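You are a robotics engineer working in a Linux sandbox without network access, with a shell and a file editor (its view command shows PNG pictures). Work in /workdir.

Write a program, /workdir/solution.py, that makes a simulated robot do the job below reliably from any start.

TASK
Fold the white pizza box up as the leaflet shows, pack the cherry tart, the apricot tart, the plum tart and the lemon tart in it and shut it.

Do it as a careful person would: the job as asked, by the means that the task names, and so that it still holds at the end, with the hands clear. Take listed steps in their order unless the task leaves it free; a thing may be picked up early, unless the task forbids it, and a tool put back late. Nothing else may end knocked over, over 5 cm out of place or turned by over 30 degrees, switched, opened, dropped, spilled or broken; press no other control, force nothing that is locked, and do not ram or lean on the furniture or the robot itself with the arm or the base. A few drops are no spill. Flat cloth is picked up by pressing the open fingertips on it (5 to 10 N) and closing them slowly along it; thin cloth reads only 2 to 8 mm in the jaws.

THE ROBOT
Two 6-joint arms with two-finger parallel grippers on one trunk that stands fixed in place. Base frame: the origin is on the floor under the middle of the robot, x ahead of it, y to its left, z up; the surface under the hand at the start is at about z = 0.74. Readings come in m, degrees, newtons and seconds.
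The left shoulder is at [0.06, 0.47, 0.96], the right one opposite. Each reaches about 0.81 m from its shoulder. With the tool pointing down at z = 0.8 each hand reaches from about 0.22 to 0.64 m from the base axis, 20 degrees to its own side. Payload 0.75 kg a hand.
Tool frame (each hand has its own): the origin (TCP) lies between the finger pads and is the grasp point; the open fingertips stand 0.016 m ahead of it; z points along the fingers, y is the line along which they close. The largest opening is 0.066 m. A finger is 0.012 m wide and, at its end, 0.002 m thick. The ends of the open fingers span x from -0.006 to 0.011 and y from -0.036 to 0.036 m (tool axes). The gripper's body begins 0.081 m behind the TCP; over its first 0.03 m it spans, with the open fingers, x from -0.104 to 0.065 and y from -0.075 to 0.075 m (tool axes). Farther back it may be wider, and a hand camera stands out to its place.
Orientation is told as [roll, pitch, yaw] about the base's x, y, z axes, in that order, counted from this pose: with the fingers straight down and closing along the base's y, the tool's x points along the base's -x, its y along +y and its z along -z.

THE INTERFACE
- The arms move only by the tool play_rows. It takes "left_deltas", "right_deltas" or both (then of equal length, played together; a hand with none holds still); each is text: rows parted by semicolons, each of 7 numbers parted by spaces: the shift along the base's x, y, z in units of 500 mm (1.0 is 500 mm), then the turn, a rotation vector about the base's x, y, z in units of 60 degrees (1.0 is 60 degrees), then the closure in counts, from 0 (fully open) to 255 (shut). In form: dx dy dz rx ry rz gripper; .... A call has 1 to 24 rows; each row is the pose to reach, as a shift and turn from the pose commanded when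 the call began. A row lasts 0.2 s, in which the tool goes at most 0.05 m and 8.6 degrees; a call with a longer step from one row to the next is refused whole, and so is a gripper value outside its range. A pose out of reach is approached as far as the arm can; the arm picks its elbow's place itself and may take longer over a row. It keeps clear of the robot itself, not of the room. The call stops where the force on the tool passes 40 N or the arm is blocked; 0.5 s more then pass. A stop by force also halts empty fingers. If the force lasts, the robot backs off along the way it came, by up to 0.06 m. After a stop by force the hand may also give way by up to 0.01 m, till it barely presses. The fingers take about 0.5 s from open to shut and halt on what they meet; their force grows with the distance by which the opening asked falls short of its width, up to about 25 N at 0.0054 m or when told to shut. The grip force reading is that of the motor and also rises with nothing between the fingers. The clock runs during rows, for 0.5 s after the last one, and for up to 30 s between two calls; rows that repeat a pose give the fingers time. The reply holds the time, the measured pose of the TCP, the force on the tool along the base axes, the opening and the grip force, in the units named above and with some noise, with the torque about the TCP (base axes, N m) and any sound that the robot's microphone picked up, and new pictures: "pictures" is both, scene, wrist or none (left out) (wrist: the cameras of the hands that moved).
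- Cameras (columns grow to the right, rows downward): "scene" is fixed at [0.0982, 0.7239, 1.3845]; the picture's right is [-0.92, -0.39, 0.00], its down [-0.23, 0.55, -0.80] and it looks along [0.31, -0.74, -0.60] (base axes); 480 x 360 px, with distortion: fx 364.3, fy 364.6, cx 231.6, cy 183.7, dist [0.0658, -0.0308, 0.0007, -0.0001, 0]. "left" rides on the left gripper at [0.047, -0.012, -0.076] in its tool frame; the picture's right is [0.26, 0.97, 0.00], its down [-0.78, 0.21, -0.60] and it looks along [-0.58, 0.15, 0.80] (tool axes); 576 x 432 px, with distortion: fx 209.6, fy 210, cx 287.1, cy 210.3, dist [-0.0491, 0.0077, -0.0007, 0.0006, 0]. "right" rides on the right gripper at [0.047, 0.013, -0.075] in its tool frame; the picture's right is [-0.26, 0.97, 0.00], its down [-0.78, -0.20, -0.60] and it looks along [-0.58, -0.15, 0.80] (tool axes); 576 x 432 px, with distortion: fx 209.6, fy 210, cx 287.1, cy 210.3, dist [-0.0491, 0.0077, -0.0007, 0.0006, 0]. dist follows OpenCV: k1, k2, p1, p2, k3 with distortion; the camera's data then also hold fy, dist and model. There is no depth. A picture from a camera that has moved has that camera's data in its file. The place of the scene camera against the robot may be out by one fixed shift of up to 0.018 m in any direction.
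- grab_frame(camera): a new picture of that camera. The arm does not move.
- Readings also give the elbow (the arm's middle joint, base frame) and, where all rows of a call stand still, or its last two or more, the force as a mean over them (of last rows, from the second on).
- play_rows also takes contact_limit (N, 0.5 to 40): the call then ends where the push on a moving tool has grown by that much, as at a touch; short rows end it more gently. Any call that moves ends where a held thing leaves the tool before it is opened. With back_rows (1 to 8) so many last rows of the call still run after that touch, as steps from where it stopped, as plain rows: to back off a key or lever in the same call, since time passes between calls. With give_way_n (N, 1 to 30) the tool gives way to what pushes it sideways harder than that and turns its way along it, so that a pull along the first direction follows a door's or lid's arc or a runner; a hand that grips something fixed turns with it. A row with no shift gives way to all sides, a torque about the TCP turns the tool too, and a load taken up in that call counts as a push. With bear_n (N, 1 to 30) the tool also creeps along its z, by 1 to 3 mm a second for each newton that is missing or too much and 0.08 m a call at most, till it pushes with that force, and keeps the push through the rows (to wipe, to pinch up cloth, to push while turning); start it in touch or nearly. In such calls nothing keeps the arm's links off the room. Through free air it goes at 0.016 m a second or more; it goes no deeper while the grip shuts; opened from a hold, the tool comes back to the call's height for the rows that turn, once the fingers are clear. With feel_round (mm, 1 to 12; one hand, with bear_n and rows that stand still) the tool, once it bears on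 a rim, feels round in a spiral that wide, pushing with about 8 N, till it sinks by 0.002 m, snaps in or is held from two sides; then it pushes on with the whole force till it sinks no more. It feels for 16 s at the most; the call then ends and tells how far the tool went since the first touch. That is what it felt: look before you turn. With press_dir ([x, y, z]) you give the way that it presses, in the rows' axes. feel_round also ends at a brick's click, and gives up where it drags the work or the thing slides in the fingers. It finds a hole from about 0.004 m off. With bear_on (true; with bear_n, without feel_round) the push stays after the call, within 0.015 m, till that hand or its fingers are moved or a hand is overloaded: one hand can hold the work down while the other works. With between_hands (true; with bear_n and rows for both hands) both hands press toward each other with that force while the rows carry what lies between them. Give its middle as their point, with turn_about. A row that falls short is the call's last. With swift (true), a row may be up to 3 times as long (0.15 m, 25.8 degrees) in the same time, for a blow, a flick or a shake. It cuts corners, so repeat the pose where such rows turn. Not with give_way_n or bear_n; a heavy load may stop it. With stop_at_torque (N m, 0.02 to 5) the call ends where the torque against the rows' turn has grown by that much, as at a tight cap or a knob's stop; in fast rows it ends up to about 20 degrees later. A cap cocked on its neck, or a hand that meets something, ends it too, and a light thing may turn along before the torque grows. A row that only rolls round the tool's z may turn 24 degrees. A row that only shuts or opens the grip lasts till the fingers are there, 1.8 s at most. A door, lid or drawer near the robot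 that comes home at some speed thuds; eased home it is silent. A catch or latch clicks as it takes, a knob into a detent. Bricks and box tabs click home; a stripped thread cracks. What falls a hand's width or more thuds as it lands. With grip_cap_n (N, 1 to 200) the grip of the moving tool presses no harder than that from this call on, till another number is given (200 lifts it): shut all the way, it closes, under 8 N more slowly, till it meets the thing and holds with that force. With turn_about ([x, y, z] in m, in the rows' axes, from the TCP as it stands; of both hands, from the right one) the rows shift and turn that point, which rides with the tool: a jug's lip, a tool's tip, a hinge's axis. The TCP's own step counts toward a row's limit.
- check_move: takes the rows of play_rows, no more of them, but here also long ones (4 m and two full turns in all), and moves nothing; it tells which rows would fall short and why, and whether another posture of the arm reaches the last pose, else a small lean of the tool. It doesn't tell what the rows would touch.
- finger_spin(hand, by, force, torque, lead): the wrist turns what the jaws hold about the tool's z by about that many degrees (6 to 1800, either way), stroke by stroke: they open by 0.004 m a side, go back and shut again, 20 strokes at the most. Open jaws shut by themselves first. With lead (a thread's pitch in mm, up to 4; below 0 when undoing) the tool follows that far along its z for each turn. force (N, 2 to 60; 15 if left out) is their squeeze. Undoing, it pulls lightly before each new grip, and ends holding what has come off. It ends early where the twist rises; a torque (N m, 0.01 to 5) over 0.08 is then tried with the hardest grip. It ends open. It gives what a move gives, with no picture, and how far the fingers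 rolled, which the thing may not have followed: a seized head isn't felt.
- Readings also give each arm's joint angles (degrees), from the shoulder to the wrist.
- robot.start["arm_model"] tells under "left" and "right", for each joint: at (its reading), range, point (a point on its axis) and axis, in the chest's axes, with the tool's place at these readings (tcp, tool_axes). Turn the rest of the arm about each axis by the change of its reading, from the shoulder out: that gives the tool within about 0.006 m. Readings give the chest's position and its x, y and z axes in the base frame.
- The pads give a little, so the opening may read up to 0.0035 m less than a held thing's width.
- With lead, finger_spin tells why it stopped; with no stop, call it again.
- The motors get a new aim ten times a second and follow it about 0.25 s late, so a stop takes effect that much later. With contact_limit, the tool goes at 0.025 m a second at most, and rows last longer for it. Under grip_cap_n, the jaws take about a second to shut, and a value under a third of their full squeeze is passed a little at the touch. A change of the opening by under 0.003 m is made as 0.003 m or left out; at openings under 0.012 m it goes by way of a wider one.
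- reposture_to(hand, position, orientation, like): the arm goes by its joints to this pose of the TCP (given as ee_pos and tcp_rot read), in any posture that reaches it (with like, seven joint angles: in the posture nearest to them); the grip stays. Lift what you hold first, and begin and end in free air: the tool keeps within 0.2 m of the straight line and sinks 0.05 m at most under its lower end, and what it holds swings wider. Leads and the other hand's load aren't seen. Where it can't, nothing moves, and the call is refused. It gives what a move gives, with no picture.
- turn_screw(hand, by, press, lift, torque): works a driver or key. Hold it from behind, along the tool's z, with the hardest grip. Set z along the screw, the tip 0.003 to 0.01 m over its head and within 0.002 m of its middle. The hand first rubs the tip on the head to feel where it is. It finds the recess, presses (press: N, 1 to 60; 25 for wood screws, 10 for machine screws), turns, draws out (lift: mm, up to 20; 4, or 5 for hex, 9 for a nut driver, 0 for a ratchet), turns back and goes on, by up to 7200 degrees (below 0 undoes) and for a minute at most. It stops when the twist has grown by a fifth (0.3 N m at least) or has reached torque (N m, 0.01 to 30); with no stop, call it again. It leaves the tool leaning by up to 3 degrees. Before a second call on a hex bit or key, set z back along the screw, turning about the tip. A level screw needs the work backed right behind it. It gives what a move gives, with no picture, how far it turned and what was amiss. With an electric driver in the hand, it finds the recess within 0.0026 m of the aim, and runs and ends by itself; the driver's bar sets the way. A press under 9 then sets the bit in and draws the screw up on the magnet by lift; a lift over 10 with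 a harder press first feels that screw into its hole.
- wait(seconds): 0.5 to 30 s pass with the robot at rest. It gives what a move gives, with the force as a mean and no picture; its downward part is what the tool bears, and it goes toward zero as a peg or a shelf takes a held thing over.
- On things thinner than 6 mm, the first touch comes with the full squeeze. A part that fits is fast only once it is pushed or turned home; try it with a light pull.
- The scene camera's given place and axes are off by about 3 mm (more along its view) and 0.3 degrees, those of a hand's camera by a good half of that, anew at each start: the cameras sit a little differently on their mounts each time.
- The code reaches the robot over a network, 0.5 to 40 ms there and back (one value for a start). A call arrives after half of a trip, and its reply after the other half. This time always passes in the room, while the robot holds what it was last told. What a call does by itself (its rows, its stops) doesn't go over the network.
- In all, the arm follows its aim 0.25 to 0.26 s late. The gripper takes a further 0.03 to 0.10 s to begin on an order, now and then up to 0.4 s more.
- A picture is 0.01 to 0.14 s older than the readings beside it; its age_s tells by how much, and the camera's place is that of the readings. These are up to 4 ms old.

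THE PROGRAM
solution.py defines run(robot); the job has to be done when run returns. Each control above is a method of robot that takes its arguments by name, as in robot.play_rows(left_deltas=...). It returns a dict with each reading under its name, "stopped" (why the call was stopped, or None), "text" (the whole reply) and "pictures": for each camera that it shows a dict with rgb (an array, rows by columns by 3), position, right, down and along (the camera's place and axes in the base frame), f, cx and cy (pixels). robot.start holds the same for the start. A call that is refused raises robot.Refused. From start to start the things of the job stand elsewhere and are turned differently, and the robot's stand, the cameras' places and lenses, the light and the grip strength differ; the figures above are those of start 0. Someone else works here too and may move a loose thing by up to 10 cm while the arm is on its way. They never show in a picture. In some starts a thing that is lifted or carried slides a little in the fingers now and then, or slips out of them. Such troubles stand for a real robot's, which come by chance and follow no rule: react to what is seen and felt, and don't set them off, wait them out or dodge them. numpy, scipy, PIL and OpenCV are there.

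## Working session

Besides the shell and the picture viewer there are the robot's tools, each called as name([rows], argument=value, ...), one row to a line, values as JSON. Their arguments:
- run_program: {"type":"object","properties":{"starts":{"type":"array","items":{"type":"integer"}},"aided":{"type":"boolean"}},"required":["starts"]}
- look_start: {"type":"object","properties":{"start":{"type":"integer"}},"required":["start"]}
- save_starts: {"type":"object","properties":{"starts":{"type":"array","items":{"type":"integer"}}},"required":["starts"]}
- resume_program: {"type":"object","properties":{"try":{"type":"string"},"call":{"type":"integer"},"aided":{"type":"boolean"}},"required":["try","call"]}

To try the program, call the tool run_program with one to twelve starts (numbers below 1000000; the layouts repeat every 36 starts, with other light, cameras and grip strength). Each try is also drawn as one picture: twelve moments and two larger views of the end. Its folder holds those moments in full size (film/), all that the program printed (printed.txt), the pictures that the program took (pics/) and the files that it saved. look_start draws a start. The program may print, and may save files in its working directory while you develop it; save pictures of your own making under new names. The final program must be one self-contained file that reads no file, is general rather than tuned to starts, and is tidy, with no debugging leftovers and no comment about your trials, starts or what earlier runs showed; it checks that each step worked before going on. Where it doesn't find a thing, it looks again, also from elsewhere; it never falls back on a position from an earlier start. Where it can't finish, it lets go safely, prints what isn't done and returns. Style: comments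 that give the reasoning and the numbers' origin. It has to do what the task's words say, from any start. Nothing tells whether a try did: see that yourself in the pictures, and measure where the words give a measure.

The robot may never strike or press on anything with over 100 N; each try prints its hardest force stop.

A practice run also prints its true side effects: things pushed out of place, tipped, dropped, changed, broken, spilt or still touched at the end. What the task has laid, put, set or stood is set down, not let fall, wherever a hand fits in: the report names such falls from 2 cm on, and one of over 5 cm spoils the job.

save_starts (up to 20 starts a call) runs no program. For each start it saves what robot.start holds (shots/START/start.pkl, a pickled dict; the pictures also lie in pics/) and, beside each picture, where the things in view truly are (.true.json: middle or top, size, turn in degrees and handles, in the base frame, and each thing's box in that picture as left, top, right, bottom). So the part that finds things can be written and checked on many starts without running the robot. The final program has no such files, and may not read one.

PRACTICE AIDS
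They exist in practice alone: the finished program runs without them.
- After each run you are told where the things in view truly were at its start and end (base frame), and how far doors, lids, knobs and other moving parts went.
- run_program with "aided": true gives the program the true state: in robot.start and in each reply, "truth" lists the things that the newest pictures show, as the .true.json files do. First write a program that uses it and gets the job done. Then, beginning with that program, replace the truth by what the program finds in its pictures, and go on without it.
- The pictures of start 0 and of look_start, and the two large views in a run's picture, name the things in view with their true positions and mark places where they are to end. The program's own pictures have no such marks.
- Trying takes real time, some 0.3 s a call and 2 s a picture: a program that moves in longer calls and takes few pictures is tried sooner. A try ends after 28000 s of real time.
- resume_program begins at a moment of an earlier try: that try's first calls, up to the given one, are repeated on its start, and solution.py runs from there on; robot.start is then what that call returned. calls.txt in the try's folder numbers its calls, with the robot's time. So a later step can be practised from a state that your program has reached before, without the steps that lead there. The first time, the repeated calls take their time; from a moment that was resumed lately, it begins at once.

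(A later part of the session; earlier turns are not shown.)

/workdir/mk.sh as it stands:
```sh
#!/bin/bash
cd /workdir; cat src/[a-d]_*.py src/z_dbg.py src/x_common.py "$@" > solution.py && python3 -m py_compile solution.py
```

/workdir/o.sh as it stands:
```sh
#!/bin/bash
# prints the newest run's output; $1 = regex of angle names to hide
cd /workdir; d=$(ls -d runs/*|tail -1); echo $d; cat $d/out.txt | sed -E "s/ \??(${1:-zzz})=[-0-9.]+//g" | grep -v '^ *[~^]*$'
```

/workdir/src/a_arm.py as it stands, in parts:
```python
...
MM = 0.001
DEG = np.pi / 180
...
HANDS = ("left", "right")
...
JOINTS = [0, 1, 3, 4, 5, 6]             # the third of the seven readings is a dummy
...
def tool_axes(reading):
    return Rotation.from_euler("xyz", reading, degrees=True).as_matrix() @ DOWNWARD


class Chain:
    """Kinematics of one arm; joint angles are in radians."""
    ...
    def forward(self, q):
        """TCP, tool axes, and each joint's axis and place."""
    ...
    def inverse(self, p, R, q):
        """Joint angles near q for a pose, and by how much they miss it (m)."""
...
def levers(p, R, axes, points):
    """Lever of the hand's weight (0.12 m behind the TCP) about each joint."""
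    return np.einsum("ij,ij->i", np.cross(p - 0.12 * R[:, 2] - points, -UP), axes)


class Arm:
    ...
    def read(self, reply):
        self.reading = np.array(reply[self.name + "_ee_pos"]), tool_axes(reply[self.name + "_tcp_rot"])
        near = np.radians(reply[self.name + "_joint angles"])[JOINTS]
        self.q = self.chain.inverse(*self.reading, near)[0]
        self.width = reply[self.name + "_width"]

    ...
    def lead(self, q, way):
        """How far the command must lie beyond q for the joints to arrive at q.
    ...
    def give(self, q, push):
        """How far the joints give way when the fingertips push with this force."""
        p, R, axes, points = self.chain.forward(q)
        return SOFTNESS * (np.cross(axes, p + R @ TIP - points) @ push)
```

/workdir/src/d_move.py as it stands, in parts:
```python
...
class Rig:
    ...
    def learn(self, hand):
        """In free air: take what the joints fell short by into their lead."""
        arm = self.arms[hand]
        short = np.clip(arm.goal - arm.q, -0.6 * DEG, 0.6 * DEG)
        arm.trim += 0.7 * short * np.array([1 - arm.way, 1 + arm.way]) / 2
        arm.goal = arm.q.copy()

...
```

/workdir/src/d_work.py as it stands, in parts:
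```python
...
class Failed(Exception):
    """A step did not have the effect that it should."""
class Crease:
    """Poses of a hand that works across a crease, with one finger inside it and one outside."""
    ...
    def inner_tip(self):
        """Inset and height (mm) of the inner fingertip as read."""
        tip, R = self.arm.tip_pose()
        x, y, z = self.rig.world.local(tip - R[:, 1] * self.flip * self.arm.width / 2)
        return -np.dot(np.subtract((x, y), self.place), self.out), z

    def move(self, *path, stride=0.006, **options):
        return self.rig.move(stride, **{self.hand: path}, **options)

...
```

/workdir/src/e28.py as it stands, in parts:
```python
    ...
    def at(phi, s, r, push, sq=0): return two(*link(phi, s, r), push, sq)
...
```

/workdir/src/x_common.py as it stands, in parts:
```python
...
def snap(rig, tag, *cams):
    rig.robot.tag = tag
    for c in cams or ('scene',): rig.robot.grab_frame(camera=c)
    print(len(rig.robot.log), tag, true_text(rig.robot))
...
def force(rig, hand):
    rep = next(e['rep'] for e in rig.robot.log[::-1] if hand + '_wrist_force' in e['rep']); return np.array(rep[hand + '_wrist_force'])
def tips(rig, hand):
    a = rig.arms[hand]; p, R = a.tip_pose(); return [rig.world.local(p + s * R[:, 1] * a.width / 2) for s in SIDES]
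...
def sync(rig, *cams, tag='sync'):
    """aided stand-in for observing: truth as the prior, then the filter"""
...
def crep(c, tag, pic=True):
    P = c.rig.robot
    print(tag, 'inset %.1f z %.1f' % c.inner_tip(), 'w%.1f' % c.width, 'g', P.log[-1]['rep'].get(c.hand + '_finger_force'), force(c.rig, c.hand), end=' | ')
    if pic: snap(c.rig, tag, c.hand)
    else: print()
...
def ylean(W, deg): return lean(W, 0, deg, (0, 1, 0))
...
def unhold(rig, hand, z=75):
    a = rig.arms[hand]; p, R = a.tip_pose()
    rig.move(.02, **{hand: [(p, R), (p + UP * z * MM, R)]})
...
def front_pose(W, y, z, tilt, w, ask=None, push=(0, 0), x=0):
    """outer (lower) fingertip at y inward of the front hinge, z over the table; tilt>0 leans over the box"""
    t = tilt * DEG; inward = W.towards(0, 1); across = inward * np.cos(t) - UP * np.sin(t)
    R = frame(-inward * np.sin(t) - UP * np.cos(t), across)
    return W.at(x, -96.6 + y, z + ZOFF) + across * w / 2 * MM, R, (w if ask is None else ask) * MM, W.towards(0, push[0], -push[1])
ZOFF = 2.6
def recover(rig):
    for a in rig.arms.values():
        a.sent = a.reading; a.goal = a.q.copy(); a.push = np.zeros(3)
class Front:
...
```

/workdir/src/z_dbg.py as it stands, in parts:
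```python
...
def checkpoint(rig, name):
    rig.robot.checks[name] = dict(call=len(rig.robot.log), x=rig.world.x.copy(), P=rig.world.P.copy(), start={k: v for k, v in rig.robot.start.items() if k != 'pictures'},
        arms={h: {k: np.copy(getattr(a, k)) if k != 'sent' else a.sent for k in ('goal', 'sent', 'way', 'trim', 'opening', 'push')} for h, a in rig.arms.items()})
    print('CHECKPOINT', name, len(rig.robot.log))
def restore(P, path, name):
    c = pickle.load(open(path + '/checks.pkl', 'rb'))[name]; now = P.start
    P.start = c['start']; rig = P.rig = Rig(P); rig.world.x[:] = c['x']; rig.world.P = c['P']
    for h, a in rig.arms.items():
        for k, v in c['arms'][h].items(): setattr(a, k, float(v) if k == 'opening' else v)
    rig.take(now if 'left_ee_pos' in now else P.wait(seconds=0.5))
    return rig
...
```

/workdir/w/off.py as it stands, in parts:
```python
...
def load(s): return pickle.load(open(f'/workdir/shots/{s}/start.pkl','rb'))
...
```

```bash
cd /workdir && ./o.sh 'flap|wing.|be.'
```

```text
runs/047_start8
2 sync q0.47 off [0.6 5.2] yaw-0.5 box(407.0 -66.0 741.0 y0.0 t0.0) front=90.5 top=8.1 inner=79.0 side+=92.0 fe+=90.0 side-=82.8 ?fe-=90.6
[array([ -1.3, -97.6,  48. ]), array([ -1.6, -59.7,  61.7])]
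s100 e [1.7 4.7] bias [-0.7  0. ] w43.4 [8.  6.1 2. ] g 0.8 | 5 s100 box(406.0 -66.0 741.0 y0.0 t0.0) front=90.2 top=9.8 inner=96.5 side+=90.4 fe+=89.8 side-=81.3 ?fe-=90.6
s112 e [1.  3.8] bias [-0.2  0. ] w40.6 [6.4 4.8 3.2] g 0.7 | 8 s112 box(406.0 -66.0 741.0 y0.0 t0.0) front=90.2 top=11.0 inner=105.5 side+=90.2 fe+=89.7 side-=81.8 ?fe-=90.6
s124 e [-0.3  0.8] bias [-0.3  0. ] w37.8 [5.  4.4 3. ] g 0.6 | 11 s124 box(406.0 -66.0 741.0 y0.0 t0.0) front=90.5 top=13.4 inner=109.2 side+=89.9 fe+=90.0 side-=82.7 ?fe-=90.6
CHECKPOINT s124 11
12 STOPPED stopped in row 5 (right hand): the held thing left the tool; the commanded pose is now the measured one
s136 e [-0.6 -2.4] bias [-0.7  0. ] w33.2 [-1.3 -2.3  0. ] g 9.3 | 14 s136 box(406.0 -66.0 741.0 y0.0 t0.0) front=90.1 top=10.9 inner=120.1 side+=88.9 fe+=89.7 side-=84.0 ?fe-=90.6
15 STOPPED stopped in row 6 (right hand): the held thing left the tool; the commanded pose is now the measured one
s148 e [-2.  -7.6] bias [-1.6  0. ] w30.4 [-1.5 -0.6 -0.1] g 5.7 | 17 s148 box(407.0 -64.0 741.0 y0.0 t0.0) front=90.5 top=13.6 inner=121.8 side+=88.4 fe+=90.0 side-=85.0 ?fe-=90.6
18 STOPPED stopped in row 3 (right hand): the held thing left the tool; the commanded pose is now the measured one
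s160 e [ -3.7 -13.5] bias [-3.5  0. ] w24.5 [-9.2 -9.1  0.1] g 4.4 | 20 s160 box(406.0 -63.0 742.0 y0.0 t0.0) front=90.0 top=15.1 inner=125.1 side+=88.4 fe+=89.6 side-=85.6 ?fe-=90.6
s170 e [ -4.7 -12.3] bias [-5.9  0. ] w17.0 [5.3 7.2 9.5] g 5.5 | 23 s170 box(407.0 -61.0 741.0 y0.0 t0.0) front=90.5 top=35.2 inner=124.9 side+=88.7 fe+=90.0 side-=86.9 ?fe-=90.6
s180 e [ -3.3 -13.6] bias [-7.5  0. ] w11.8 [0.2 3.1 7.8] g 11.6 | 26 s180 box(407.0 -62.0 741.0 y0.0 t0.0) front=90.6 top=52.8 inner=122.4 side+=88.8 fe+=90.0 side-=87.5 ?fe-=90.6
CHECKPOINT s180 26
pinch e [ -3.4 -12.7] bias [-10.2   0. ] w9.6 [-8.1 -7.6  4.9] g 30.6 | 29 pinch box(407.0 -62.0 741.0 y0.0 t0.0) front=90.6 top=57.9 inner=121.4 side+=88.9 fe+=90.0 side-=87.7 ?fe-=90.6
CHECKPOINT pinched 29
open e [ 10.3 -12.8] bias [-1.9  0. ] w23.2 [-0.9 -0.4  0.5] g 1.9 | 32 open box(407.0 -74.0 742.0 y1.0 t0.0) front=89.5 top=42.2 inner=115.7 side+=86.9 fe+=89.6 side-=86.9 ?fe-=90.6
```

```bash
cd /workdir
cat src/e19.py; cat runs/038_start8/out.txt | sed -E 's/ \??(flap|wing.|be.|fe.|side.)=[-0-9.]+//g' | cut -c1-190; cat src/e20.py;  cat runs/039_start8/out.txt | sed -E 's/ \??(flap|wing.|be.|fe.|side.)=[-0-9.]+//g' | cut -c1-190
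```

```text
def experiment(P):
    rig = restore(P, '/workdir/runs/036_start8', 'front ears'); W = rig.world
    rig.move(left=[(W.at(0, 150, 100), ylean(W, -30), 0)])
    drag(rig, (.40, -.045), 0, {'right': (0, -30, 25), 'left': (0, 230, -20)}); sync(rig, 'left', 'right', 'scene')
    hold(rig, 'right', 0, -35, 25)
    for s in SIDES: sweep(rig, 'left', 'back', s, -30)
    unhold(rig, 'right'); sync(rig, 'left', 'right', 'scene')
    checkpoint(rig, 'ears')
    c = Crease(rig, 'right', (0, -144.6), (0, -1), -1); c.level = 5.5
    c.move(c.pose(0, 56, 66, rise=80), c.pose(0, 56, 66, rise=25), stride=.03); rig.learn('right'); sync(rig, 'right')
    first_bite(c, 54)
    checkpoint(rig, 'hem1')
3 sync q0.86 off [-1.   6.4] yaw0.4 box(407.0 -63.0 741.0 y0.0 t0.0) top=1.0
pinch inset 2.4 z 4.7 w49.9 g 11.4 [-4.6 -3.8 20.7] | 
a13 inset 2.9 z 5.3 w49.6 g 10.6 [-6.1 -6.1 19.5] | 
a22 inset 3.0 z 5.5 w49.3 g 14.5 [-6.5 -4.6 20.3] | 
a52 inset 0.5 z 6.8 w42.8 g 17.5 [-7.  -3.5 22.5] | 11 a52 box(407.0 -61.0 742.0 y0.0 t0.0) top=1.9 inner=53.8
open inset -0.8 z 5.0 w47.7 g 0.1 [ 6.7  4.5 22.2] | 14 open box(407.0 -61.0 742.0 y0.0 t0.0) front=-0.4 top=-1.2 inner=21.0
pinch inset -1.7 z 4.8 w41.5 g 12.5 [ 6.7  5.5 21.5] | 
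16 STOPPED stopped in row 7 (right hand): the force on the tool passed its limit at 40 N (the readings are from after the stop); the commanded pose is now the measured one
Traceback (most recent call last):
  File "solution.py", line 781, in run
    try: experiment(P)
         ~~~~~~~~~~^^^
  File "solution.py", line 912, in experiment
    first_bite(c, 47.6); second_bite(c, 47.6); d = deep_grip(c, 47.6)
                         ~~~~~~~~~~~^^^^^^^^^
  File "solution.py", line 851, in second_bite
    c.move(c.pose(52, c.width, 0, 22, d), grip_cap_n=17); crep(c, 'b52')
    ~~~~~~^^^^^^^^^^^^^^^^^^^^^^^^^^^^^^^^^^^^^^^^^^^^^^
  File "solution.py", line 716, in move
    return self.rig.move(stride, **{self.hand: path}, **options)
           ~~~~~~~~~~~~~^^^^^^^^^^^^^^^^^^^^^^^^^^^^^^^^^^^^^^^^
  File "solution.py", line 671, in move
    return self.play({hand: self.track(hand, path, stride) for hand, path in paths.items() if path}, **options)
           ~~~~~~~~~^^^^^^^^^^^^^^^^^^^^^^^^^^^^^^^^^^^^^^^^^^^^^^^^^^^^^^^^^^^^^^^^^^^^^^^^^^^^^^^^^^^^^^^^^^^
  File "solution.py", line 649, in play
    raise Halted(reply["stopped"] or "out of reach")
<run_path>.Halted: stopped in row 7 (right hand): the force on the tool passed its limit at 40 N (the readings are from after the stop); the commanded pose is now the measured one

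def experiment(P):
    rig = restore(P, '/workdir/runs/037_start8', 'ears'); W = rig.world
    rig.move(left=[(W.at(0, 220, 130), ylean(W, -30), 0)])
    c = Crease(rig, 'right', (0, -151.4), (0, -1), -1); c.level = 5.5
    c.move(c.pose(0, 50, 60, rise=80), c.pose(0, 50, 60, rise=25), stride=.03); rig.learn('right'); sync(rig, 'right')
    first_bite(c, 47.6); second_bite(c, 47.6); d = deep_grip(c, 47.6)
    c.move(c.pose(12, 2, 0, 12, d), c.pose(0, 2, 0, 8, d), grip_cap_n=200); crep(c, 'creased')
    hold(rig, 'left', 0, 40, -30, 20)
    def lifted(b, F):
        return front_pose(W, -(54.8 - d) * np.cos(b * DEG), 2.8 + (54.8 - d) * np.sin(b * DEG), max(0, b - 35), 0, 0, (F * np.sin(b * DEG), -F * np.cos(b * DEG)))
    c.move(*[lifted(b, min(b / 4, 3 + b / 15)) for b in range(0, 61, 10)]); crep(c, 'lifted')
    c.move(*[lifted(b, 0) for b in (45, 27)], stride=.01)
    p = lifted(27, 0); c.move((p[0], p[1], .03), (p[0], p[1], .03), (p[0] + UP * .07, p[1], .03), stride=.015); crep(c, 'free')
    checkpoint(rig, 'lifted')
3 sync q0.86 off [-1.   6.4] yaw0.4 box(407.0 -63.0 741.0 y0.0 t0.0) top=1.0
pinch inset 2.4 z 4.7 w49.9 g 11.6 [-7.  -3.7 22.6] | 
a13 inset 2.6 z 5.3 w49.3 g 12.6 [-1.7 -1.1 20.7] | 
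a22 inset 2.6 z 5.7 w49.0 g 15.0 [-3.2  0.5 20.2] | 
a28 inset 2.8 z 5.9 w48.4 g 16.9 [-0.6  0.6 17.9] | 
a52 inset -0.1 z 7.6 w42.2 g 17.6 [-7.7 -7.3 18.2] | 12 a52 box(407.0 -61.0 742.0 y0.0 t0.0) top=3.0 inner=52.8
open inset -1.5 z 5.2 w47.7 g 0.0 [ 0.7 -1.2 15.4] | 15 open box(408.0 -62.0 742.0 y0.0 t0.0) front=-0.4 top=-1.2 inner=20.5
pinch inset -2.2 z 4.8 w41.8 g 12.3 [-1.3 -2.8 17.1] | 
b52 inset -1.3 z 10.0 w37.2 g 13.7 [-4.7 -2.3 19.5] | 18 b52 box(408.0 -62.0 742.0 y0.0 t0.0) top=1.5 inner=70.6
open inset -1.2 z 4.9 w45.0 g 0.0 [ 7.1  4.5 19.1] | 21 open box(407.0 -63.0 742.0 y0.0 t0.0) top=-0.5 inner=32.6
deep inset -1.3 z 5.3 w2.5 g 17.5 [ 6.   4.6 19.6] | 23 deep box(407.0 -64.0 742.0 y0.0 t0.0) top=5.4 inner=80.8
creased inset -1.1 z 5.9 w1.9 g 31.4 [7.  4.9 5.9] | 25 creased box(408.0 -64.0 742.0 y0.0 t0.0) top=6.3 inner=82.8
28 hold l tip [-0.4 42.9  5.1] lag [ 0.3  0.3 -0.3] F [-2.8  1.2 17.4] w0.0 q [45. 51. 74. 39. 39. 25.]
lifted inset 33.7 z 56.4 w1.9 g 31.0 [ -6.1 -10.8  -6.7] | 30 lifted box(408.0 -64.0 742.0 y0.0 t0.0) front=67.6 top=2.6 inner=43.6
free inset 20.5 z 102.7 w29.8 g 0.0 [6.7 5.1 1.4] | 33 free box(408.0 -64.0 741.0 y0.0 t0.0) front=28.0 top=1.2 inner=46.3
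CHECKPOINT lifted 33
```

```bash
cd /workdir && cat runs/037_start8/out.txt | sed -E 's/ \??(flap|wing.|be.|fe.|side.)=[-0-9.]+//g' | cut -c1-170 | tail -9; sed -n 1,12p runs/026_start8/out.txt | cut -c1-200; sed -n 1,12p runs/027_start8/out.txt | cut -c1-200
```

```text
         ~~~~~~~~~~^^^
  File "solution.py", line 911, in experiment
    first_bite(c, 54)
    ~~~~~~~~~~^^^^^^^
  File "solution.py", line 841, in first_bite
    if c.width < L - 10: raise Failed('slipped')
                         ^^^^^^^^^^^^^^^^^^^^^^^
<run_path>.Failed: slipped

0.7954778431894675
3  r tip [107.1 -61.   10. ] lag [-1.9 -1.  -3.8] F [ 6.7  4.4 -2.6] w66.0 q [ 34.  54.  62.  -4.  66. -56.]
--- 8 0.7312862098415248 [ 409.3 -117.3  741.4]
5 touch r tip [109.6 -60.1   4.9] lag [ 0.6 -0.1  3.2] F [4.4 1.1 2.5] w65.4 q [ 34.  54.  62.  -4.  65. -56.]
[array([142.3, -60.4,   3.7]), array([ 76.9, -59.9,   6.1])]
CHECKPOINT touch 5
6 down r tip [108.8 -59.9   4.3] lag [-0.2  0.1 -0.5] F [17.2 12.  16.7] w65.7 q [ 34.  54.  63.  -4.  64. -56.]
[array([141.6, -59.9,   3.2]), array([ 75.9, -59.9,   5.4])]
7 pinch r tip [108.  -60.    4.5] lag [-0.9 -0.  -0.4] F [ 7.   4.9 17.9] w60.5 q [ 34.  54.  63.  -3.  64. -56.]
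[array([138.3, -60. ,   3.3]), array([ 77.8, -60. ,   5.6])] 7.9
8 pinch box(410.0 -125.0 741.0 y-2.0 t0.0) 
9 1 r tip [107.9 -59.9   6.4] lag [ 1.7  0.1 -0.3] F [ 5.6  2.5 14.6] w60.5 q [ 34.  51.  68.  -5.  59. -55.]
1 down r tip [109.2 -60.    4.4] lag [ 0.3 -0.  -0.3] F [ 1.3  0.  18.3] w66.0 q [ 34.  54.  63.  -4.  64. -56.]
[array([142.2, -60. ,   3.2]), array([ 76.3, -60.1,   5.6])]
3 pinch r tip [108.9 -59.8   4.3] lag [-0.1  0.2 -0.5] F [17.  10.8 21.7] w59.8 q [ 34.  54.  63.  -3.  64. -56.]
[array([138.8, -59.7,   3.2]), array([ 79. , -59.8,   5.3])] 15.3
4 pinch box(410.0 -125.0 741.0 y-2.0 t0.0) 
4 [array([138.1, -59.7,   9.6]), array([ 78.8, -59.7,   5.7])] 0.0595 14.6 [ 7.6  4.2 18.8]
6 t4 box(410.0 -125.0 741.0 y-2.0 t0.0) side+=7.7
9 [array([137.1, -59.7,  15.2]), array([ 78.6, -59.7,   6.1])] 0.0592 15.7 [-2.3 -3.2 17.9]
8 t9 box(410.0 -125.0 741.0 y-2.0 t0.0) side+=14.0
14 [array([115. , -59.7,  13. ]), array([ 83.8, -59.8,   6. ])] 0.0319 1.8 [-11.1  -4.6  20.6]
10 t14 box(412.0 -125.0 741.0 y-2.0 t0.0) side+=3.3
19 [array([ 87.4, -59.3,   6.1]), array([ 87.4, -59.3,   6.1])] 0.0 24.5 [-6.6 -2.9 16.4]
```

```bash
cd /workdir && cat runs/037_start8/out.txt | sed -E 's/ \??(flap|wing.|be.|fe.|side.)=[-0-9.]+//g' | cut -c1-170 | grep -A8 "CHECKPOINT ears"; grep -A14 "^def first_bite" runs/037_start8/solution.py
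```

```text
CHECKPOINT ears 25
27 sync q0.81 off [-1.1  6.5] yaw0.3 box(407.0 -63.0 741.0 y0.0 t0.0) top=1.0
pinch inset 3.3 z 4.9 w57.3 g 11.5 [-2.7 -3.  17.4] | 
a13 inset 3.0 z 5.3 w56.4 g 11.9 [ 3.1  2.2 22. ] | 
a22 inset -3.5 z 5.5 w49.0 g 14.7 [-1.2 -3.  20.6] | 
a52 inset -5.8 z 7.6 w41.8 g 17.3 [ 3.6  7.4 20.8] | 35 a52 box(407.0 -60.0 742.0 y0.0 t0.0) top=1.1 inner=55.7
Traceback (most recent call last):
  File "solution.py", line 781, in run
    try: experiment(P)
def first_bite(c, L):
    t = -np.degrees(2.4 / L)
    c.move(c.pose(t, L + 2, L + 12, inset=3.5, rise=8), c.pose(t, L + 2, L + 12, inset=3.5), c.pose(t, L + 2, L + 12, 6, 3.5), stride=.004)
    c.level = c.inner_tip()[1]
    c.move(c.pose(t, L + 2, L + 7, 6, 3.5), *[c.pose(t, L + 2, L + 2, 6, 3.5)] * 2)
    d = c.inner_tip()[0]
    c.move(c.pose(t, L + 2, L + 2, 22, d))
    c.move(*[c.pose(t, L + 2, 0, 22, d)] * 5, grip_cap_n=12); crep(c, 'pinch', False)
    for tilt, cap in ((13, 12), (22, 16), (52, 20)):
        c.move(c.pose(tilt, c.width, 0, 22, c.inner_tip()[0]), stride=.005, grip_cap_n=cap); crep(c, f'a{tilt}', tilt > 50)
        if c.width < L - 10: raise Failed('slipped')
def rebite(c, L, rest, cap):
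    d = c.inner_tip()[0]
    c.move(c.pose(rest, c.width, 0, 22, d), stride=.008)
    w = L * np.cos(rest * DEG) + 2
```

```bash
cd /workdir && cat > src/e29.py <<'E'
def experiment(P):
    rig = restore(P, '/workdir/runs/047_start8', 'pinched'); W = rig.world; a = rig.arms['right']
    unhold(rig, 'left', 70)
    o, i = tips(rig, 'right'); print(o, i)
    corner = np.array([o[1] + 96.6, 49.]); depth = 49 - (o[2] - ZOFF)
    def pose(t, N):
        s, c = np.sin(t * DEG), np.cos(t * DEG); h = (depth + 9.6 * s) / c; w = 9.6 * c + h * s
        return front_pose(W, corner[0] - depth * s, corner[1] - depth * c, t, w, 0, (0, N))
    for t, N in ((0, 10), (6, 12), (12, 12), (17, 12), (22, 12), (27, 12)):
        try: rig.move(.004, right=[pose(t, N)], grip_cap_n=22)
        except Halted: recover(rig)
        print(tips(rig, 'right'), a.width, force(rig, 'right'), P.log[-1]['rep']['right_finger_force']); snap(rig, f't{t}', 'right')
    checkpoint(rig, 'rolled')
    p = pose(27, 0)
    try: rig.move(.004, right=[(p[0], p[1], .05)] * 4)
    except Halted: recover(rig)
    snap(rig, 'open', 'right')
    unhold(rig, 'right', 70); snap(rig, 'free', 'right', 'left')
    checkpoint(rig, 'free')
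E
./mk.sh src/e29.py
```

```text
(no output)
```

resume_program(try="047_start8", call=249, aided=true)

```text
start 8: the program ran to its end; ended at 330 s after 18 calls; force stops 0; side effects: none; picture: runs/048_start8/film.png
truly, at the start (base frame, m): white pizza box middle [0.41, -0.125, 0.741], turned -2.0 degrees; cherry tart middle [0.361, 0.388, 0.751], turned -47.0 degrees; white pizza box inside top [0.41, -0.123, 0.743], turned -2.0 degrees; apricot tart middle [0.45, -0.415, 0.751], turned 57.0 degrees; plum tart middle [0.538, 0.393, 0.751], turned 169.0 degrees; lemon tart middle [0.56, -0.455, 0.751], turned -56.0 degrees; white pizza box inner wall middle [0.403, -0.3, 0.741], turned to 0.0 degrees (shut 90.0, open 0.0); white pizza box wall top middle [0.404, -0.273, 0.741], turned to -0.0 degrees (shut 90.0, open 0.0); white pizza box front wall middle [0.405, -0.246, 0.741], turned to -0.0 degrees (shut 90.0, open 0.0); white pizza box right front ear middle [0.52, -0.252, 0.741], turned to -0.0 degrees (shut 90.0, open 0.0); white pizza box left front ear middle [0.289, -0.243, 0.741], turned to -0.0 degrees (shut 90.0, open 0.0); white pizza box left back ear middle [0.299, -0.001, 0.741], turned to 0.0 degrees (shut 90.0, open 0.0); white pizza box left lid wing middle [0.313, 0.118, 0.741], turned to 0.0 degrees (shut 90.0, open 0.0); white pizza box back wall middle [0.414, -0.004, 0.741], turned to -0.0 degrees (shut 90.0, open 0.0); white pizza box lid middle [0.418, 0.111, 0.741], turned to 0.0 degrees (shut 90.0, open 0.0); white pizza box right side middle [0.525, -0.129, 0.741], turned to 0.0 degrees (shut 90.0, open 0.0)
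truly, at the end (base frame, m): white pizza box middle [0.409, -0.048, 0.741], turned 1.0 degrees; cherry tart middle [0.361, 0.388, 0.751], turned -47.0 degrees; white pizza box inside top [0.409, -0.047, 0.743], turned 1.0 degrees; apricot tart middle [0.45, -0.415, 0.751], turned 57.0 degrees; plum tart middle [0.538, 0.393, 0.751], turned 169.0 degrees; lemon tart middle [0.56, -0.455, 0.751], turned -56.0 degrees; white pizza box inner wall middle [0.41, -0.153, 0.795], turned to 72.7 degrees (shut 90.0, open 0.0); white pizza box wall top middle [0.411, -0.175, 0.783], turned to 33.5 degrees (shut 90.0, open 0.0); white pizza box front wall middle [0.411, -0.16, 0.761], turned to 51.8 degrees (shut 90.0, open 0.0); white pizza box right front ear middle [0.478, -0.146, 0.77], turned to 79.3 degrees (shut 90.0, open 0.0); white pizza box left front ear middle [0.343, -0.148, 0.77], turned to 79.3 degrees (shut 90.0, open 0.0); white pizza box right side middle [0.505, -0.047, 0.765], turned to 79.6 degrees (shut 90.0, open 0.0); white pizza box right back ear middle [0.478, 0.054, 0.77], turned to 73.0 degrees (shut 90.0, open 0.0); white pizza box left side middle [0.313, -0.05, 0.765], turned to 79.6 degrees (shut 90.0, open 0.0); white pizza box back wall middle [0.407, 0.072, 0.741], turned to -0.0 degrees (shut 90.0, open 0.0); white pizza box left back ear middle [0.337, 0.051, 0.77], turned to 74.6 degrees (shut 90.0, open 0.0)
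truly, parts that move: white pizza box inner wall turns from 90 (shut) to 0 (open) degrees: 0 at the start, 0 to 125.1 on the way, 72.7 at the end; white pizza box wall top turns from 90 (shut) to 0 (open) degrees: -0 at the start, -0 to 60.3 on the way, 33.5 at the end; white pizza box front wall turns from 90 (shut) to 0 (open) degrees: -0 at the start, -0 to 90.6 on the way, 51.8 at the end; white pizza box right front ear turns from 90 (shut) to 0 (open) degrees: -0 at the start, -0 to 90 on the way, 79.3 at the end; white pizza box left front ear turns from 90 (shut) to 0 (open) degrees: -0 at the start, -0 to 79.9 on the way, 79.3 at the end; white pizza box left back ear turns from 90 (shut) to 0 (open) degrees: 0 at the start, 0 to 74.9 on the way, 74.6 at the end; white pizza box left lid wing turns from 90 (shut) to 0 (open) degrees: 0 at the start, 0 to 0 on the way, 0 at the end; white pizza box back wall turns from 90 (shut) to 0 (open) degrees: -0 at the start, -0.1 to 0.3 on the way, -0 at the end
```

```bash
cd /workdir && ./o.sh 'flap|wing.|be.'
```

```text
runs/048_start8
[  2.6 -95.   28.9] [  2.5 -85.6  27.4]
[array([ -0.2, -93.5,  27.7]), array([ -0.2, -85.4,  27.6])] 0.0081 [1.9 1.2 0.3] 17.2
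3 t0 box(405.0 -62.0 742.0 y0.0 t0.0) front=90.6 top=58.8 inner=120.5 side+=88.9 fe+=90.0 side-=87.8
[array([  0.4, -93.1,  28. ]), array([  0.4, -84.4,  27.1])] 0.0087 [2.7 2.3 0. ] 19.0
5 t6 box(405.0 -61.0 742.0 y0.0 t0.0) front=90.5 top=59.8 inner=119.6 side+=88.9 fe+=90.0 side-=87.9
[array([  0.4, -94.5,  28.9]), array([  0.4, -84.2,  26.9])] 0.0105 [3.  4.1 1.9] 18.4
7 t12 box(406.0 -61.0 742.0 y0.0 t0.0) front=90.5 top=60.2 inner=119.3 back=0.3 side+=88.9 fe+=90.0 side-=87.9
[array([ -0.1, -96.9,  29. ]), array([ -0.2, -84.7,  25.5])] 0.0127 [-5.7 -7.4  2.3] 19.5
9 t17 box(405.0 -61.0 742.0 y0.0 t0.0) front=90.5 top=60.3 inner=119.2 side+=88.9 fe+=90.0 side-=87.9
[array([  0.8, -98.4,  30. ]), array([  0.7, -84.2,  24.5])] 0.0152 [ -8.8 -12.6   2.1] 19.9
11 t22 box(406.0 -61.0 742.0 y0.0 t0.0) front=90.5 top=60.3 inner=119.2 back=0.3 side+=88.9 fe+=90.0 side-=87.9
[array([  1.7, -99.4,  30.8]), array([  1.6, -83.8,  23.2])] 0.0174 [ 0.  -2.4  3.9] 20.3
13 t27 box(406.0 -60.0 741.0 y0.0 t0.0) front=90.5 top=60.2 inner=119.3 side+=88.9 fe+=90.0 side-=87.9
CHECKPOINT rolled 13
15 open box(408.0 -50.0 741.0 y1.0 t0.0) front=53.3 top=33.5 inner=72.7 side+=79.7 fe+=79.9 side-=79.7 fe-=79.9
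18 free box(409.0 -48.0 741.0 y1.0 t0.0) front=51.8 top=33.5 inner=72.7 side+=79.6 fe+=79.3 side-=79.6 ?fe-=79.9
CHECKPOINT free 18
```

```bash
cd /workdir
cat > w/wrench.py <<'E'
import sys,pickle,glob,numpy as np
exec(open('/workdir/src/a_arm.py').read())
np.set_printoptions(precision=2,suppress=True,linewidth=200)
st=pickle.load(open('/workdir/shots/8/start.pkl','rb'))
ch={h:Chain(st['arm_model'][h],st['chest position']) for h in HANDS}
rows=[];post=[]
for d in sorted(glob.glob('/workdir/runs/0[2-4]*_start8')):
    n=int(d.split('/')[-1][:3])
    if n<25: continue
    try: L=pickle.load(open(d+'/log.pkl','rb'))['log']
    except Exception as e: continue
    bad=n in (44,48)
    for i,e in enumerate(L):
        r=e['rep']
        if e['name']!='play_rows' or 'state' not in e or not r: continue
        if r['stopped']: bad=True
        for h in HANDS:
            if h+'_deltas' not in e['args'] and not r['stopped']: continue
            near=np.radians(r[h+'_joint angles'])[JOINTS]
            q=ch[h].inverse(np.array(r[h+'_ee_pos']),tool_axes(r[h+'_tcp_rot']),near)[0]
            qc=ch[h].inverse(*e['state']['arms'][h]['sent'],q)[0]
            f=ch[h].forward(q); p,R,ax,pt=f
            tau=np.cross(ax,p-pt)@np.array(r[h+'_wrist_force'])+ax@np.array(r[h+'_moment'])
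            (post if bad else rows).append((h,q,qc,tau,levers(*f),n,i+1,r['stopped']))
print(len(rows))
for h in HANDS:
  rr=[r for r in rows if r[0]==h]; print(h,len(rr))
  D=np.array([(r[2]-r[1])/DEG for r in rr]);T=np.array([r[3] for r in rr]);G=np.array([r[4] for r in rr])
  for j in range(6):
    A=np.c_[-T[:,j],-G[:,j],np.ones(len(T))]; c=np.linalg.lstsq(A,D[:,j],rcond=None)[0]
    print(j,c,'res %.3f of %.3f'%((D[:,j]-A@c).std(),D[:,j].std()),'tau sd %.2f'%T[:,j].std(), 'G',G[:,j].mean().round(3),G[:,j].std().round(3))
pickle.dump((rows,post),open('/workdir/w/wr.pkl','wb'))
E
python3 w/wrench.py
```

```text
280
left 63
0 [0.13 0.   0.12] res 0.236 of 0.294 tau sd 1.36 G 0.0 0.0
1 [ 0.26  0.42 -0.95] res 0.438 of 1.488 tau sd 5.51 G 0.529 0.053
2 [0.08 1.43 0.14] res 0.408 of 0.535 tau sd 4.11 G 0.277 0.023
3 [ 0.58 13.77 -0.38] res 0.241 of 0.451 tau sd 0.65 G -0.027 0.005
4 [ 0.09 -7.6   0.01] res 0.262 of 0.306 tau sd 1.65 G 0.01 0.008
5 [    0.93 -8273.06    -0.09] res 0.306 of 0.319 tau sd 0.05 G 0.0 0.0
right 217
0 [ 0.23  0.   -0.01] res 0.154 of 0.257 tau sd 0.90 G 0.0 0.0
1 [0.25 2.37 0.17] res 0.519 of 1.368 tau sd 5.34 G 0.469 0.055
2 [ 0.1   0.43 -0.12] res 0.335 of 0.490 tau sd 3.81 G 0.23 0.033
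3 [ 0.73  6.21 -0.03] res 0.255 of 0.408 tau sd 0.49 G 0.002 0.016
4 [ 0.11 -7.42 -0.  ] res 0.375 of 0.468 tau sd 1.71 G -0.008 0.022
5 [     0.69 -20964.38      0.08] res 0.281 of 0.289 tau sd 0.08 G -0.0 0.0
```

```bash
cd /workdir && cat > w/wrench2.py <<'E'
exec(open('/workdir/w/wrench.py').read().split("print(len(rows))")[0].replace("r['stopped']))","r['stopped'],np.array(r[h+'_wrist_force']),np.array(r[h+'_moment'])))"))
def feats(r):
    h,q,qc,tau,G=r[:5]; F,M=r[8:10]; p,R,ax,pt=ch[h].forward(q); J=np.cross(ax,p-pt).T
    pc,Rc=ch[h].forward(qc)[:2]
    A=np.hstack([J*(-(J.T@F)),J*(-(ax@M)),(J*(-G))[:,1:5]])*DEG/MM
    return A,(pc-p)/MM
X=[feats(r) for r in rows]; A=np.vstack([x[0] for x in X]); b=np.hstack([x[1] for x in X])
c=np.linalg.lstsq(A,b,rcond=None)[0]; print(c); res=(b-A@c).reshape(-1,3); print('res',res.std(0),np.abs(res).max(0),'of',b.reshape(-1,3).std(0))
for r in post:
    if r[0]=='right' and r[5] in(41,47,48):
        A1,b1=feats(r); print(r[5],r[6],(r[7] or '')[30:50],'believed cmd',b1,'from force',A1@c)
E
python3 w/wrench2.py
```

```text
[     0.21      0.32     -0.02      1.02      0.05 167692.43      0.47      1.4      -0.57      0.59      0.74   -254.11      2.75     -0.42     19.46    -11.48]
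res [2.62 2.33 3.85] [ 8.06  8.16 16.16] of [ 6.06  5.24 14.87]
41 19  the force on the to believed cmd [ -0.56   6.   -11.19] from force [-1.3   0.99  1.39]
41 22  the force on the to believed cmd [ -3.14  -0.83 -24.7 ] from force [ 0.7  -0.69  2.35]
41 24  the force on the to believed cmd [ -6.62  -5.98 -35.76] from force [0.53 2.05 8.07]
41 26  the force on the to believed cmd [ -7.11 -11.48 -44.13] from force [ 1.8  -0.48  4.47]
41 29  the force on the to believed cmd [ -8.84 -22.37 -49.68] from force [ 1.17 -0.57  2.88]
41 31  the force on the to believed cmd [ -9.73 -29.92 -48.93] from force [1.82 0.18 6.64]
41 34  the force on the to believed cmd [ -4.33 -31.45 -37.87] from force [1.61 1.62 9.25]
47 12  the held thing left believed cmd [0.24 1.65 0.81] from force [1.58 2.16 8.46]
47 15  the held thing left believed cmd [-0.88 -0.83 -4.52] from force [3.2  1.29 9.92]
47 18  the held thing left believed cmd [  0.12  -2.85 -10.92] from force [ 2.94  2.73 12.38]
47 21  believed cmd [-1.   -5.54 -9.3 ] from force [ 0.47 -1.55 -1.  ]
47 24  believed cmd [ -1.3   -6.74 -10.43] from force [ 2.71 -0.78  3.62]
47 27  believed cmd [-1.2  -7.41 -9.83] from force [ 2.14 -0.68  2.05]
47 30  believed cmd [ 1.5  -0.3   0.89] from force [ 4.25  3.22 14.1 ]
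48 2  believed cmd [-0.18  0.6   1.84] from force [1.87 2.36 9.31]
48 4  believed cmd [-1.72 -1.36 -0.66] from force [2.15 1.55 7.84]
48 6  believed cmd [-1.58 -1.33 -1.41] from force [ 2.83 -0.2   5.16]
48 8  believed cmd [-0.9  -0.38 -1.3 ] from force [2.51 1.14 5.41]
48 10  believed cmd [-1.79 -0.4  -1.85] from force [2.99 3.34 9.22]
48 12  believed cmd [-2.63 -0.5  -2.25] from force [1.18 2.23 4.03]
48 14  believed cmd [-1.5   0.33  4.54] from force [3.23 2.1  9.83]
48 16  believed cmd [-2.5  -2.37  1.45] from force [ 3.32 -0.8   9.12]
```

```bash
cd /workdir
python3 - <<'E'
s=open('/workdir/src/x_common.py').read()
s=s.replace("""    for a in rig.arms.values():
        a.sent = a.reading; a.goal = a.q.copy(); a.push = np.zeros(3)""","""    for h, a in rig.arms.items():
        a.push = -(force(rig, h) if rig.robot.log else np.array(rig.robot.start[h + '_wrist_force']))
        a.sent = a.chain.forward(a.q + a.lead(a.q, np.zeros(6)) + a.give(a.q, a.push))[:2]; a.goal = a.q.copy()""")
open('/workdir/src/x_common.py','w').write(s)
s=open('/workdir/src/e29.py').read()
s=s.replace("    unhold(rig, 'left', 70)\n","    recover(rig); unhold(rig, 'left', 70)\n").replace("((0, 10), (6, 12), (12, 12), (17, 12), (22, 12), (27, 12))","((0, 8), (8, 12), (16, 16), (24, 18), (30, 20))").replace("pose(27, 0)","pose(30, 0)")
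open('/workdir/src/e29.py','w').write(s)
E
./mk.sh src/e29.py
```

```text
(no output)
```

resume_program(try="047_start8", call=249, aided=true)

```text
start 8: the program ran to its end; ended at 328 s after 16 calls; force stops 1, the hardest at 40 N; side effects: none; picture: runs/049_start8/film.png
truly, at the start (base frame, m): white pizza box middle [0.41, -0.125, 0.741], turned -2.0 degrees; cherry tart middle [0.361, 0.388, 0.751], turned -47.0 degrees; white pizza box inside top [0.41, -0.123, 0.743], turned -2.0 degrees; apricot tart middle [0.45, -0.415, 0.751], turned 57.0 degrees; plum tart middle [0.538, 0.393, 0.751], turned 169.0 degrees; lemon tart middle [0.56, -0.455, 0.751], turned -56.0 degrees; white pizza box inner wall middle [0.403, -0.3, 0.741], turned to 0.0 degrees (shut 90.0, open 0.0); white pizza box wall top middle [0.404, -0.273, 0.741], turned to -0.0 degrees (shut 90.0, open 0.0); white pizza box front wall middle [0.405, -0.246, 0.741], turned to -0.0 degrees (shut 90.0, open 0.0); white pizza box right front ear middle [0.52, -0.252, 0.741], turned to -0.0 degrees (shut 90.0, open 0.0); white pizza box left front ear middle [0.289, -0.243, 0.741], turned to -0.0 degrees (shut 90.0, open 0.0); white pizza box left back ear middle [0.299, -0.001, 0.741], turned to 0.0 degrees (shut 90.0, open 0.0); white pizza box left lid wing middle [0.313, 0.118, 0.741], turned to 0.0 degrees (shut 90.0, open 0.0); white pizza box back wall middle [0.414, -0.004, 0.741], turned to -0.0 degrees (shut 90.0, open 0.0); white pizza box lid middle [0.418, 0.111, 0.741], turned to 0.0 degrees (shut 90.0, open 0.0); white pizza box right side middle [0.525, -0.129, 0.741], turned to 0.0 degrees (shut 90.0, open 0.0)
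truly, at the end (base frame, m): white pizza box middle [0.409, -0.05, 0.741], turned 0.0 degrees; cherry tart middle [0.361, 0.388, 0.751], turned -47.0 degrees; white pizza box inside top [0.409, -0.049, 0.743], turned 0.0 degrees; apricot tart middle [0.45, -0.415, 0.751], turned 57.0 degrees; plum tart middle [0.538, 0.393, 0.751], turned 169.0 degrees; lemon tart middle [0.56, -0.455, 0.751], turned -56.0 degrees; white pizza box inner wall middle [0.409, -0.157, 0.796], turned to 70.1 degrees (shut 90.0, open 0.0); white pizza box wall top middle [0.409, -0.178, 0.782], turned to 32.0 degrees (shut 90.0, open 0.0); white pizza box front wall middle [0.409, -0.162, 0.76], turned to 50.6 degrees (shut 90.0, open 0.0); white pizza box right front ear middle [0.476, -0.149, 0.77], turned to 78.9 degrees (shut 90.0, open 0.0); white pizza box left front ear middle [0.341, -0.149, 0.77], turned to 78.9 degrees (shut 90.0, open 0.0); white pizza box right side middle [0.505, -0.05, 0.765], turned to 79.6 degrees (shut 90.0, open 0.0); white pizza box right back ear middle [0.479, 0.051, 0.77], turned to 72.9 degrees (shut 90.0, open 0.0); white pizza box left side middle [0.313, -0.05, 0.765], turned to 79.6 degrees (shut 90.0, open 0.0); white pizza box back wall middle [0.409, 0.071, 0.741], turned to 0.0 degrees (shut 90.0, open 0.0); white pizza box left back ear middle [0.338, 0.05, 0.77], turned to 74.5 degrees (shut 90.0, open 0.0)
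truly, parts that move: white pizza box inner wall turns from 90 (shut) to 0 (open) degrees: 0 at the start, 0 to 121.4 on the way, 70.1 at the end; white pizza box wall top turns from 90 (shut) to 0 (open) degrees: -0 at the start, -0 to 60.6 on the way, 32 at the end; white pizza box front wall turns from 90 (shut) to 0 (open) degrees: -0 at the start, -0 to 90.6 on the way, 50.6 at the end; white pizza box right front ear turns from 90 (shut) to 0 (open) degrees: -0 at the start, -0 to 90 on the way, 78.9 at the end; white pizza box left front ear turns from 90 (shut) to 0 (open) degrees: -0 at the start, -0 to 78.9 on the way, 78.9 at the end; white pizza box left back ear turns from 90 (shut) to 0 (open) degrees: 0 at the start, 0 to 74.7 on the way, 74.5 at the end; white pizza box left lid wing turns from 90 (shut) to 0 (open) degrees: 0 at the start, 0 to 0 on the way, 0 at the end; white pizza box back wall turns from 90 (shut) to 0 (open) degrees: -0 at the start, -0.5 to -0 on the way, 0 at the end
```

```bash
cd /workdir && ./o.sh 'flap|wing.|be.'
```

```text
runs/049_start8
[  2.6 -95.   28.9] [  2.5 -85.6  27.4]
[array([  1.9, -94.9,  27.2]), array([  1.9, -86.5,  27.1])] 0.0084 [-7.9 -5.9 14.4] 17.6
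3 t0 box(406.0 -63.0 742.0 y0.0 t0.0) front=90.5 top=59.4 inner=120.0 back=-0.5 side+=88.9 fe+=90.0 side-=87.8
[array([  1.9, -95.9,  27.1]), array([  1.9, -86.4,  25.8])] 0.0096 [ 8.8 11.1 20.2] 18.7
5 t8 box(406.0 -63.0 741.0 y0.0 t0.0) front=90.5 top=60.2 inner=119.2 side+=88.9 fe+=90.0 side-=87.9
[array([  1.6, -98.9,  27.5]), array([  1.5, -86.4,  24. ])] 0.013 [-1.6  1.3 21.6] 19.0
7 t16 box(406.0 -63.0 741.0 y0.0 t0.0) front=90.5 top=60.4 inner=119.0 side+=88.9 fe+=90.0 side-=87.9
[array([   1.4, -102.3,   28.3]), array([  1.4, -86.7,  21.5])] 0.017 [ 1.4  3.9 22.5] 18.8
9 t24 box(406.0 -63.0 741.0 y0.0 t0.0) front=90.5 top=60.5 inner=119.0 side+=88.9 fe+=90.0 side-=87.9
[array([   1.2, -104.8,   29.2]), array([  1.2, -86.8,  19. ])] 0.0208 [ 5.   7.4 26.7] 20.0
11 t30 box(406.0 -63.0 741.0 y0.0 t0.0) front=90.5 top=60.6 inner=118.9 side+=88.9 fe+=90.0 side-=87.9
CHECKPOINT rolled 11
12 STOPPED stopped in row 2 (right hand): the force on the tool passed its limit at 40 N (the readings are from after the stop); the commanded pose is now the measured one
13 open box(406.0 -73.0 742.0 y0.0 t0.0) front=88.7 top=45.9 inner=109.6 side+=87.7 fe+=89.5 side-=87.6
16 free box(409.0 -50.0 741.0 y0.0 t0.0) front=50.6 top=32.0 inner=70.1 side+=79.6 fe+=78.9 side-=79.6 fe-=78.9
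CHECKPOINT free 16
```

```bash
cd /workdir
cat > src/e30.py <<'E'
def experiment(P):
    rig = restore(P, '/workdir/runs/037_start8', 'ears'); W = rig.world
    rig.move(left=[(W.at(0, 220, 130), ylean(W, -30), 0)])
    c = Crease(rig, 'right', (0, -144.6), (0, -1), -1); c.level = 5.5
    c.move(c.pose(0, 56, 66, rise=80), c.pose(0, 56, 66, rise=25), stride=.03); rig.learn('right'); sync(rig, 'right')
    L = 55.4; t = -np.degrees(2.4 / L)
    c.move(c.pose(t, L + 2, 66, inset=3.5, rise=8), c.pose(t, L + 2, 66, inset=3.5), c.pose(t, L + 2, 66, 6, 3.5), stride=.004)
    c.level = c.inner_tip()[1]
    c.move(c.pose(t, L + 2, L + 6, 6, 3.5), *[c.pose(t, L + 2, L + 2, 6, 3.5)] * 2)
    d = c.inner_tip()[0]
    c.move(c.pose(t, L + 2, L + 2, 22, d))
    c.move(*[c.pose(t, L + 2, 0, 22, d)] * 5, grip_cap_n=10); crep(c, 'pinch', False)
    for tilt, cap, N in ((13, 10, 22), (22, 10, 22), (30, 10, 21), (40, 10, 19), (52, 10, 17)):
        c.move(c.pose(tilt, c.width, 0, N, c.inner_tip()[0]), stride=.005, grip_cap_n=cap); crep(c, f'a{tilt}')
        if c.width < L - 14: raise Failed('slipped')
    checkpoint(rig, 'bite1')
E
./mk.sh src/e30.py
```

```text
(no output)
```

resume_program(try="037_start8", call=144, aided=true)

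```text
start 8: the program ran to its end; ended at 225 s after 17 calls; force stops 0; side effects: tart box front is still touched; tart box roll is still touched; tart box inner is still touched; picture: runs/050_start8/film.png
truly, at the start (base frame, m): white pizza box middle [0.41, -0.125, 0.741], turned -2.0 degrees; cherry tart middle [0.361, 0.388, 0.751], turned -47.0 degrees; white pizza box inside top [0.41, -0.123, 0.743], turned -2.0 degrees; apricot tart middle [0.45, -0.415, 0.751], turned 57.0 degrees; plum tart middle [0.538, 0.393, 0.751], turned 169.0 degrees; lemon tart middle [0.56, -0.455, 0.751], turned -56.0 degrees; white pizza box inner wall middle [0.403, -0.3, 0.741], turned to 0.0 degrees (shut 90.0, open 0.0); white pizza box wall top middle [0.404, -0.273, 0.741], turned to -0.0 degrees (shut 90.0, open 0.0); white pizza box front wall middle [0.405, -0.246, 0.741], turned to -0.0 degrees (shut 90.0, open 0.0); white pizza box right front ear middle [0.52, -0.252, 0.741], turned to -0.0 degrees (shut 90.0, open 0.0); white pizza box left front ear middle [0.289, -0.243, 0.741], turned to -0.0 degrees (shut 90.0, open 0.0); white pizza box left back ear middle [0.299, -0.001, 0.741], turned to 0.0 degrees (shut 90.0, open 0.0); white pizza box left lid wing middle [0.313, 0.118, 0.741], turned to 0.0 degrees (shut 90.0, open 0.0); white pizza box back wall middle [0.414, -0.004, 0.741], turned to -0.0 degrees (shut 90.0, open 0.0); white pizza box lid middle [0.418, 0.111, 0.741], turned to 0.0 degrees (shut 90.0, open 0.0); white pizza box right side middle [0.525, -0.129, 0.741], turned to 0.0 degrees (shut 90.0, open 0.0)
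truly, at the end (base frame, m): white pizza box middle [0.407, -0.064, 0.742], turned 0.0 degrees; cherry tart middle [0.361, 0.388, 0.751], turned -47.0 degrees; white pizza box inside top [0.407, -0.062, 0.743], turned 0.0 degrees; apricot tart middle [0.45, -0.415, 0.751], turned 57.0 degrees; plum tart middle [0.538, 0.393, 0.751], turned 169.0 degrees; lemon tart middle [0.56, -0.455, 0.751], turned -56.0 degrees; white pizza box inner wall middle [0.408, -0.227, 0.764], turned to 42.9 degrees (shut 90.0, open 0.0); white pizza box wall top middle [0.407, -0.212, 0.742], turned to 17.0 degrees (shut 90.0, open 0.0); white pizza box front wall middle [0.407, -0.184, 0.741], turned to -0.2 degrees (shut 90.0, open 0.0); white pizza box right front ear middle [0.478, -0.165, 0.772], turned to 73.1 degrees (shut 90.0, open 0.0); white pizza box left front ear middle [0.337, -0.165, 0.772], turned to 75.0 degrees (shut 90.0, open 0.0); white pizza box lid middle [0.406, 0.173, 0.742], turned to 0.0 degrees (shut 90.0, open 0.0); white pizza box right lid wing middle [0.512, 0.176, 0.742], turned to 0.3 degrees (shut 90.0, open 0.0); white pizza box back wall middle [0.406, 0.057, 0.742], turned to -0.0 degrees (shut 90.0, open 0.0); white pizza box right side middle [0.505, -0.063, 0.765], turned to 75.0 degrees (shut 90.0, open 0.0); white pizza box left lid wing middle [0.3, 0.175, 0.742], turned to 0.2 degrees (shut 90.0, open 0.0)
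truly, parts that move: white pizza box inner wall turns from 90 (shut) to 0 (open) degrees: 0 at the start, 0 to 42.9 on the way, 42.9 at the end; white pizza box wall top turns from 90 (shut) to 0 (open) degrees: -0 at the start, -0 to 21.5 on the way, 17 at the end; white pizza box front wall turns from 90 (shut) to 0 (open) degrees: -0 at the start, -0.2 to 0.7 on the way, -0.2 at the end; white pizza box right front ear turns from 90 (shut) to 0 (open) degrees: -0 at the start, -11.4 to 140.9 on the way, 73.1 at the end; white pizza box left front ear turns from 90 (shut) to 0 (open) degrees: -0 at the start, -11.2 to 146.4 on the way, 75 at the end; white pizza box left back ear turns from 90 (shut) to 0 (open) degrees: 0 at the start, -11.4 to 145.1 on the way, 75.2 at the end; white pizza box left lid wing turns from 90 (shut) to 0 (open) degrees: 0 at the start, 0 to 0.2 on the way, 0.2 at the end; white pizza box back wall turns from 90 (shut) to 0 (open) degrees: -0 at the start, -0.6 to 0.1 on the way, -0 at the end
```

```bash
cd /workdir && ./o.sh 'flap|wing.|be.|fe.|side.'
```

```text
runs/050_start8
3 sync q0.78 off [-1.1  6.4] yaw0.3 box(407.0 -63.0 741.0 y0.0 t0.0) top=1.0
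pinch inset 1.7 z 4.8 w56.7 g 8.4 [-1.   0.8 23.2] | 
a13 inset 2.1 z 5.3 w55.8 g 8.3 [ 2.6  2.1 21.4] | 9 a13 box(407.0 -64.0 741.0 y0.0 t0.0) top=9.9 inner=9.3
a22 inset 2.3 z 5.5 w55.2 g 8.1 [-2.1  0.4 22.5] | 11 a22 box(407.0 -64.0 741.0 y0.0 t0.0) top=15.0 inner=14.6
a30 inset 2.1 z 5.9 w54.2 g 8.9 [-4.  -1.2 22.2] | 13 a30 box(407.0 -64.0 741.0 y0.0 t0.0) top=20.8 inner=18.0
a40 inset 0.2 z 6.7 w51.2 g 7.7 [-1.8 -1.8 19.3] | 15 a40 box(407.0 -64.0 741.0 y0.0 t0.0) top=21.5 inner=27.8
a52 inset -3.0 z 6.8 w47.4 g 8.0 [-15.5 -19.1  20.2] | 17 a52 box(407.0 -64.0 742.0 y0.0 t0.0) top=17.0 inner=42.9
CHECKPOINT bite1 17
```

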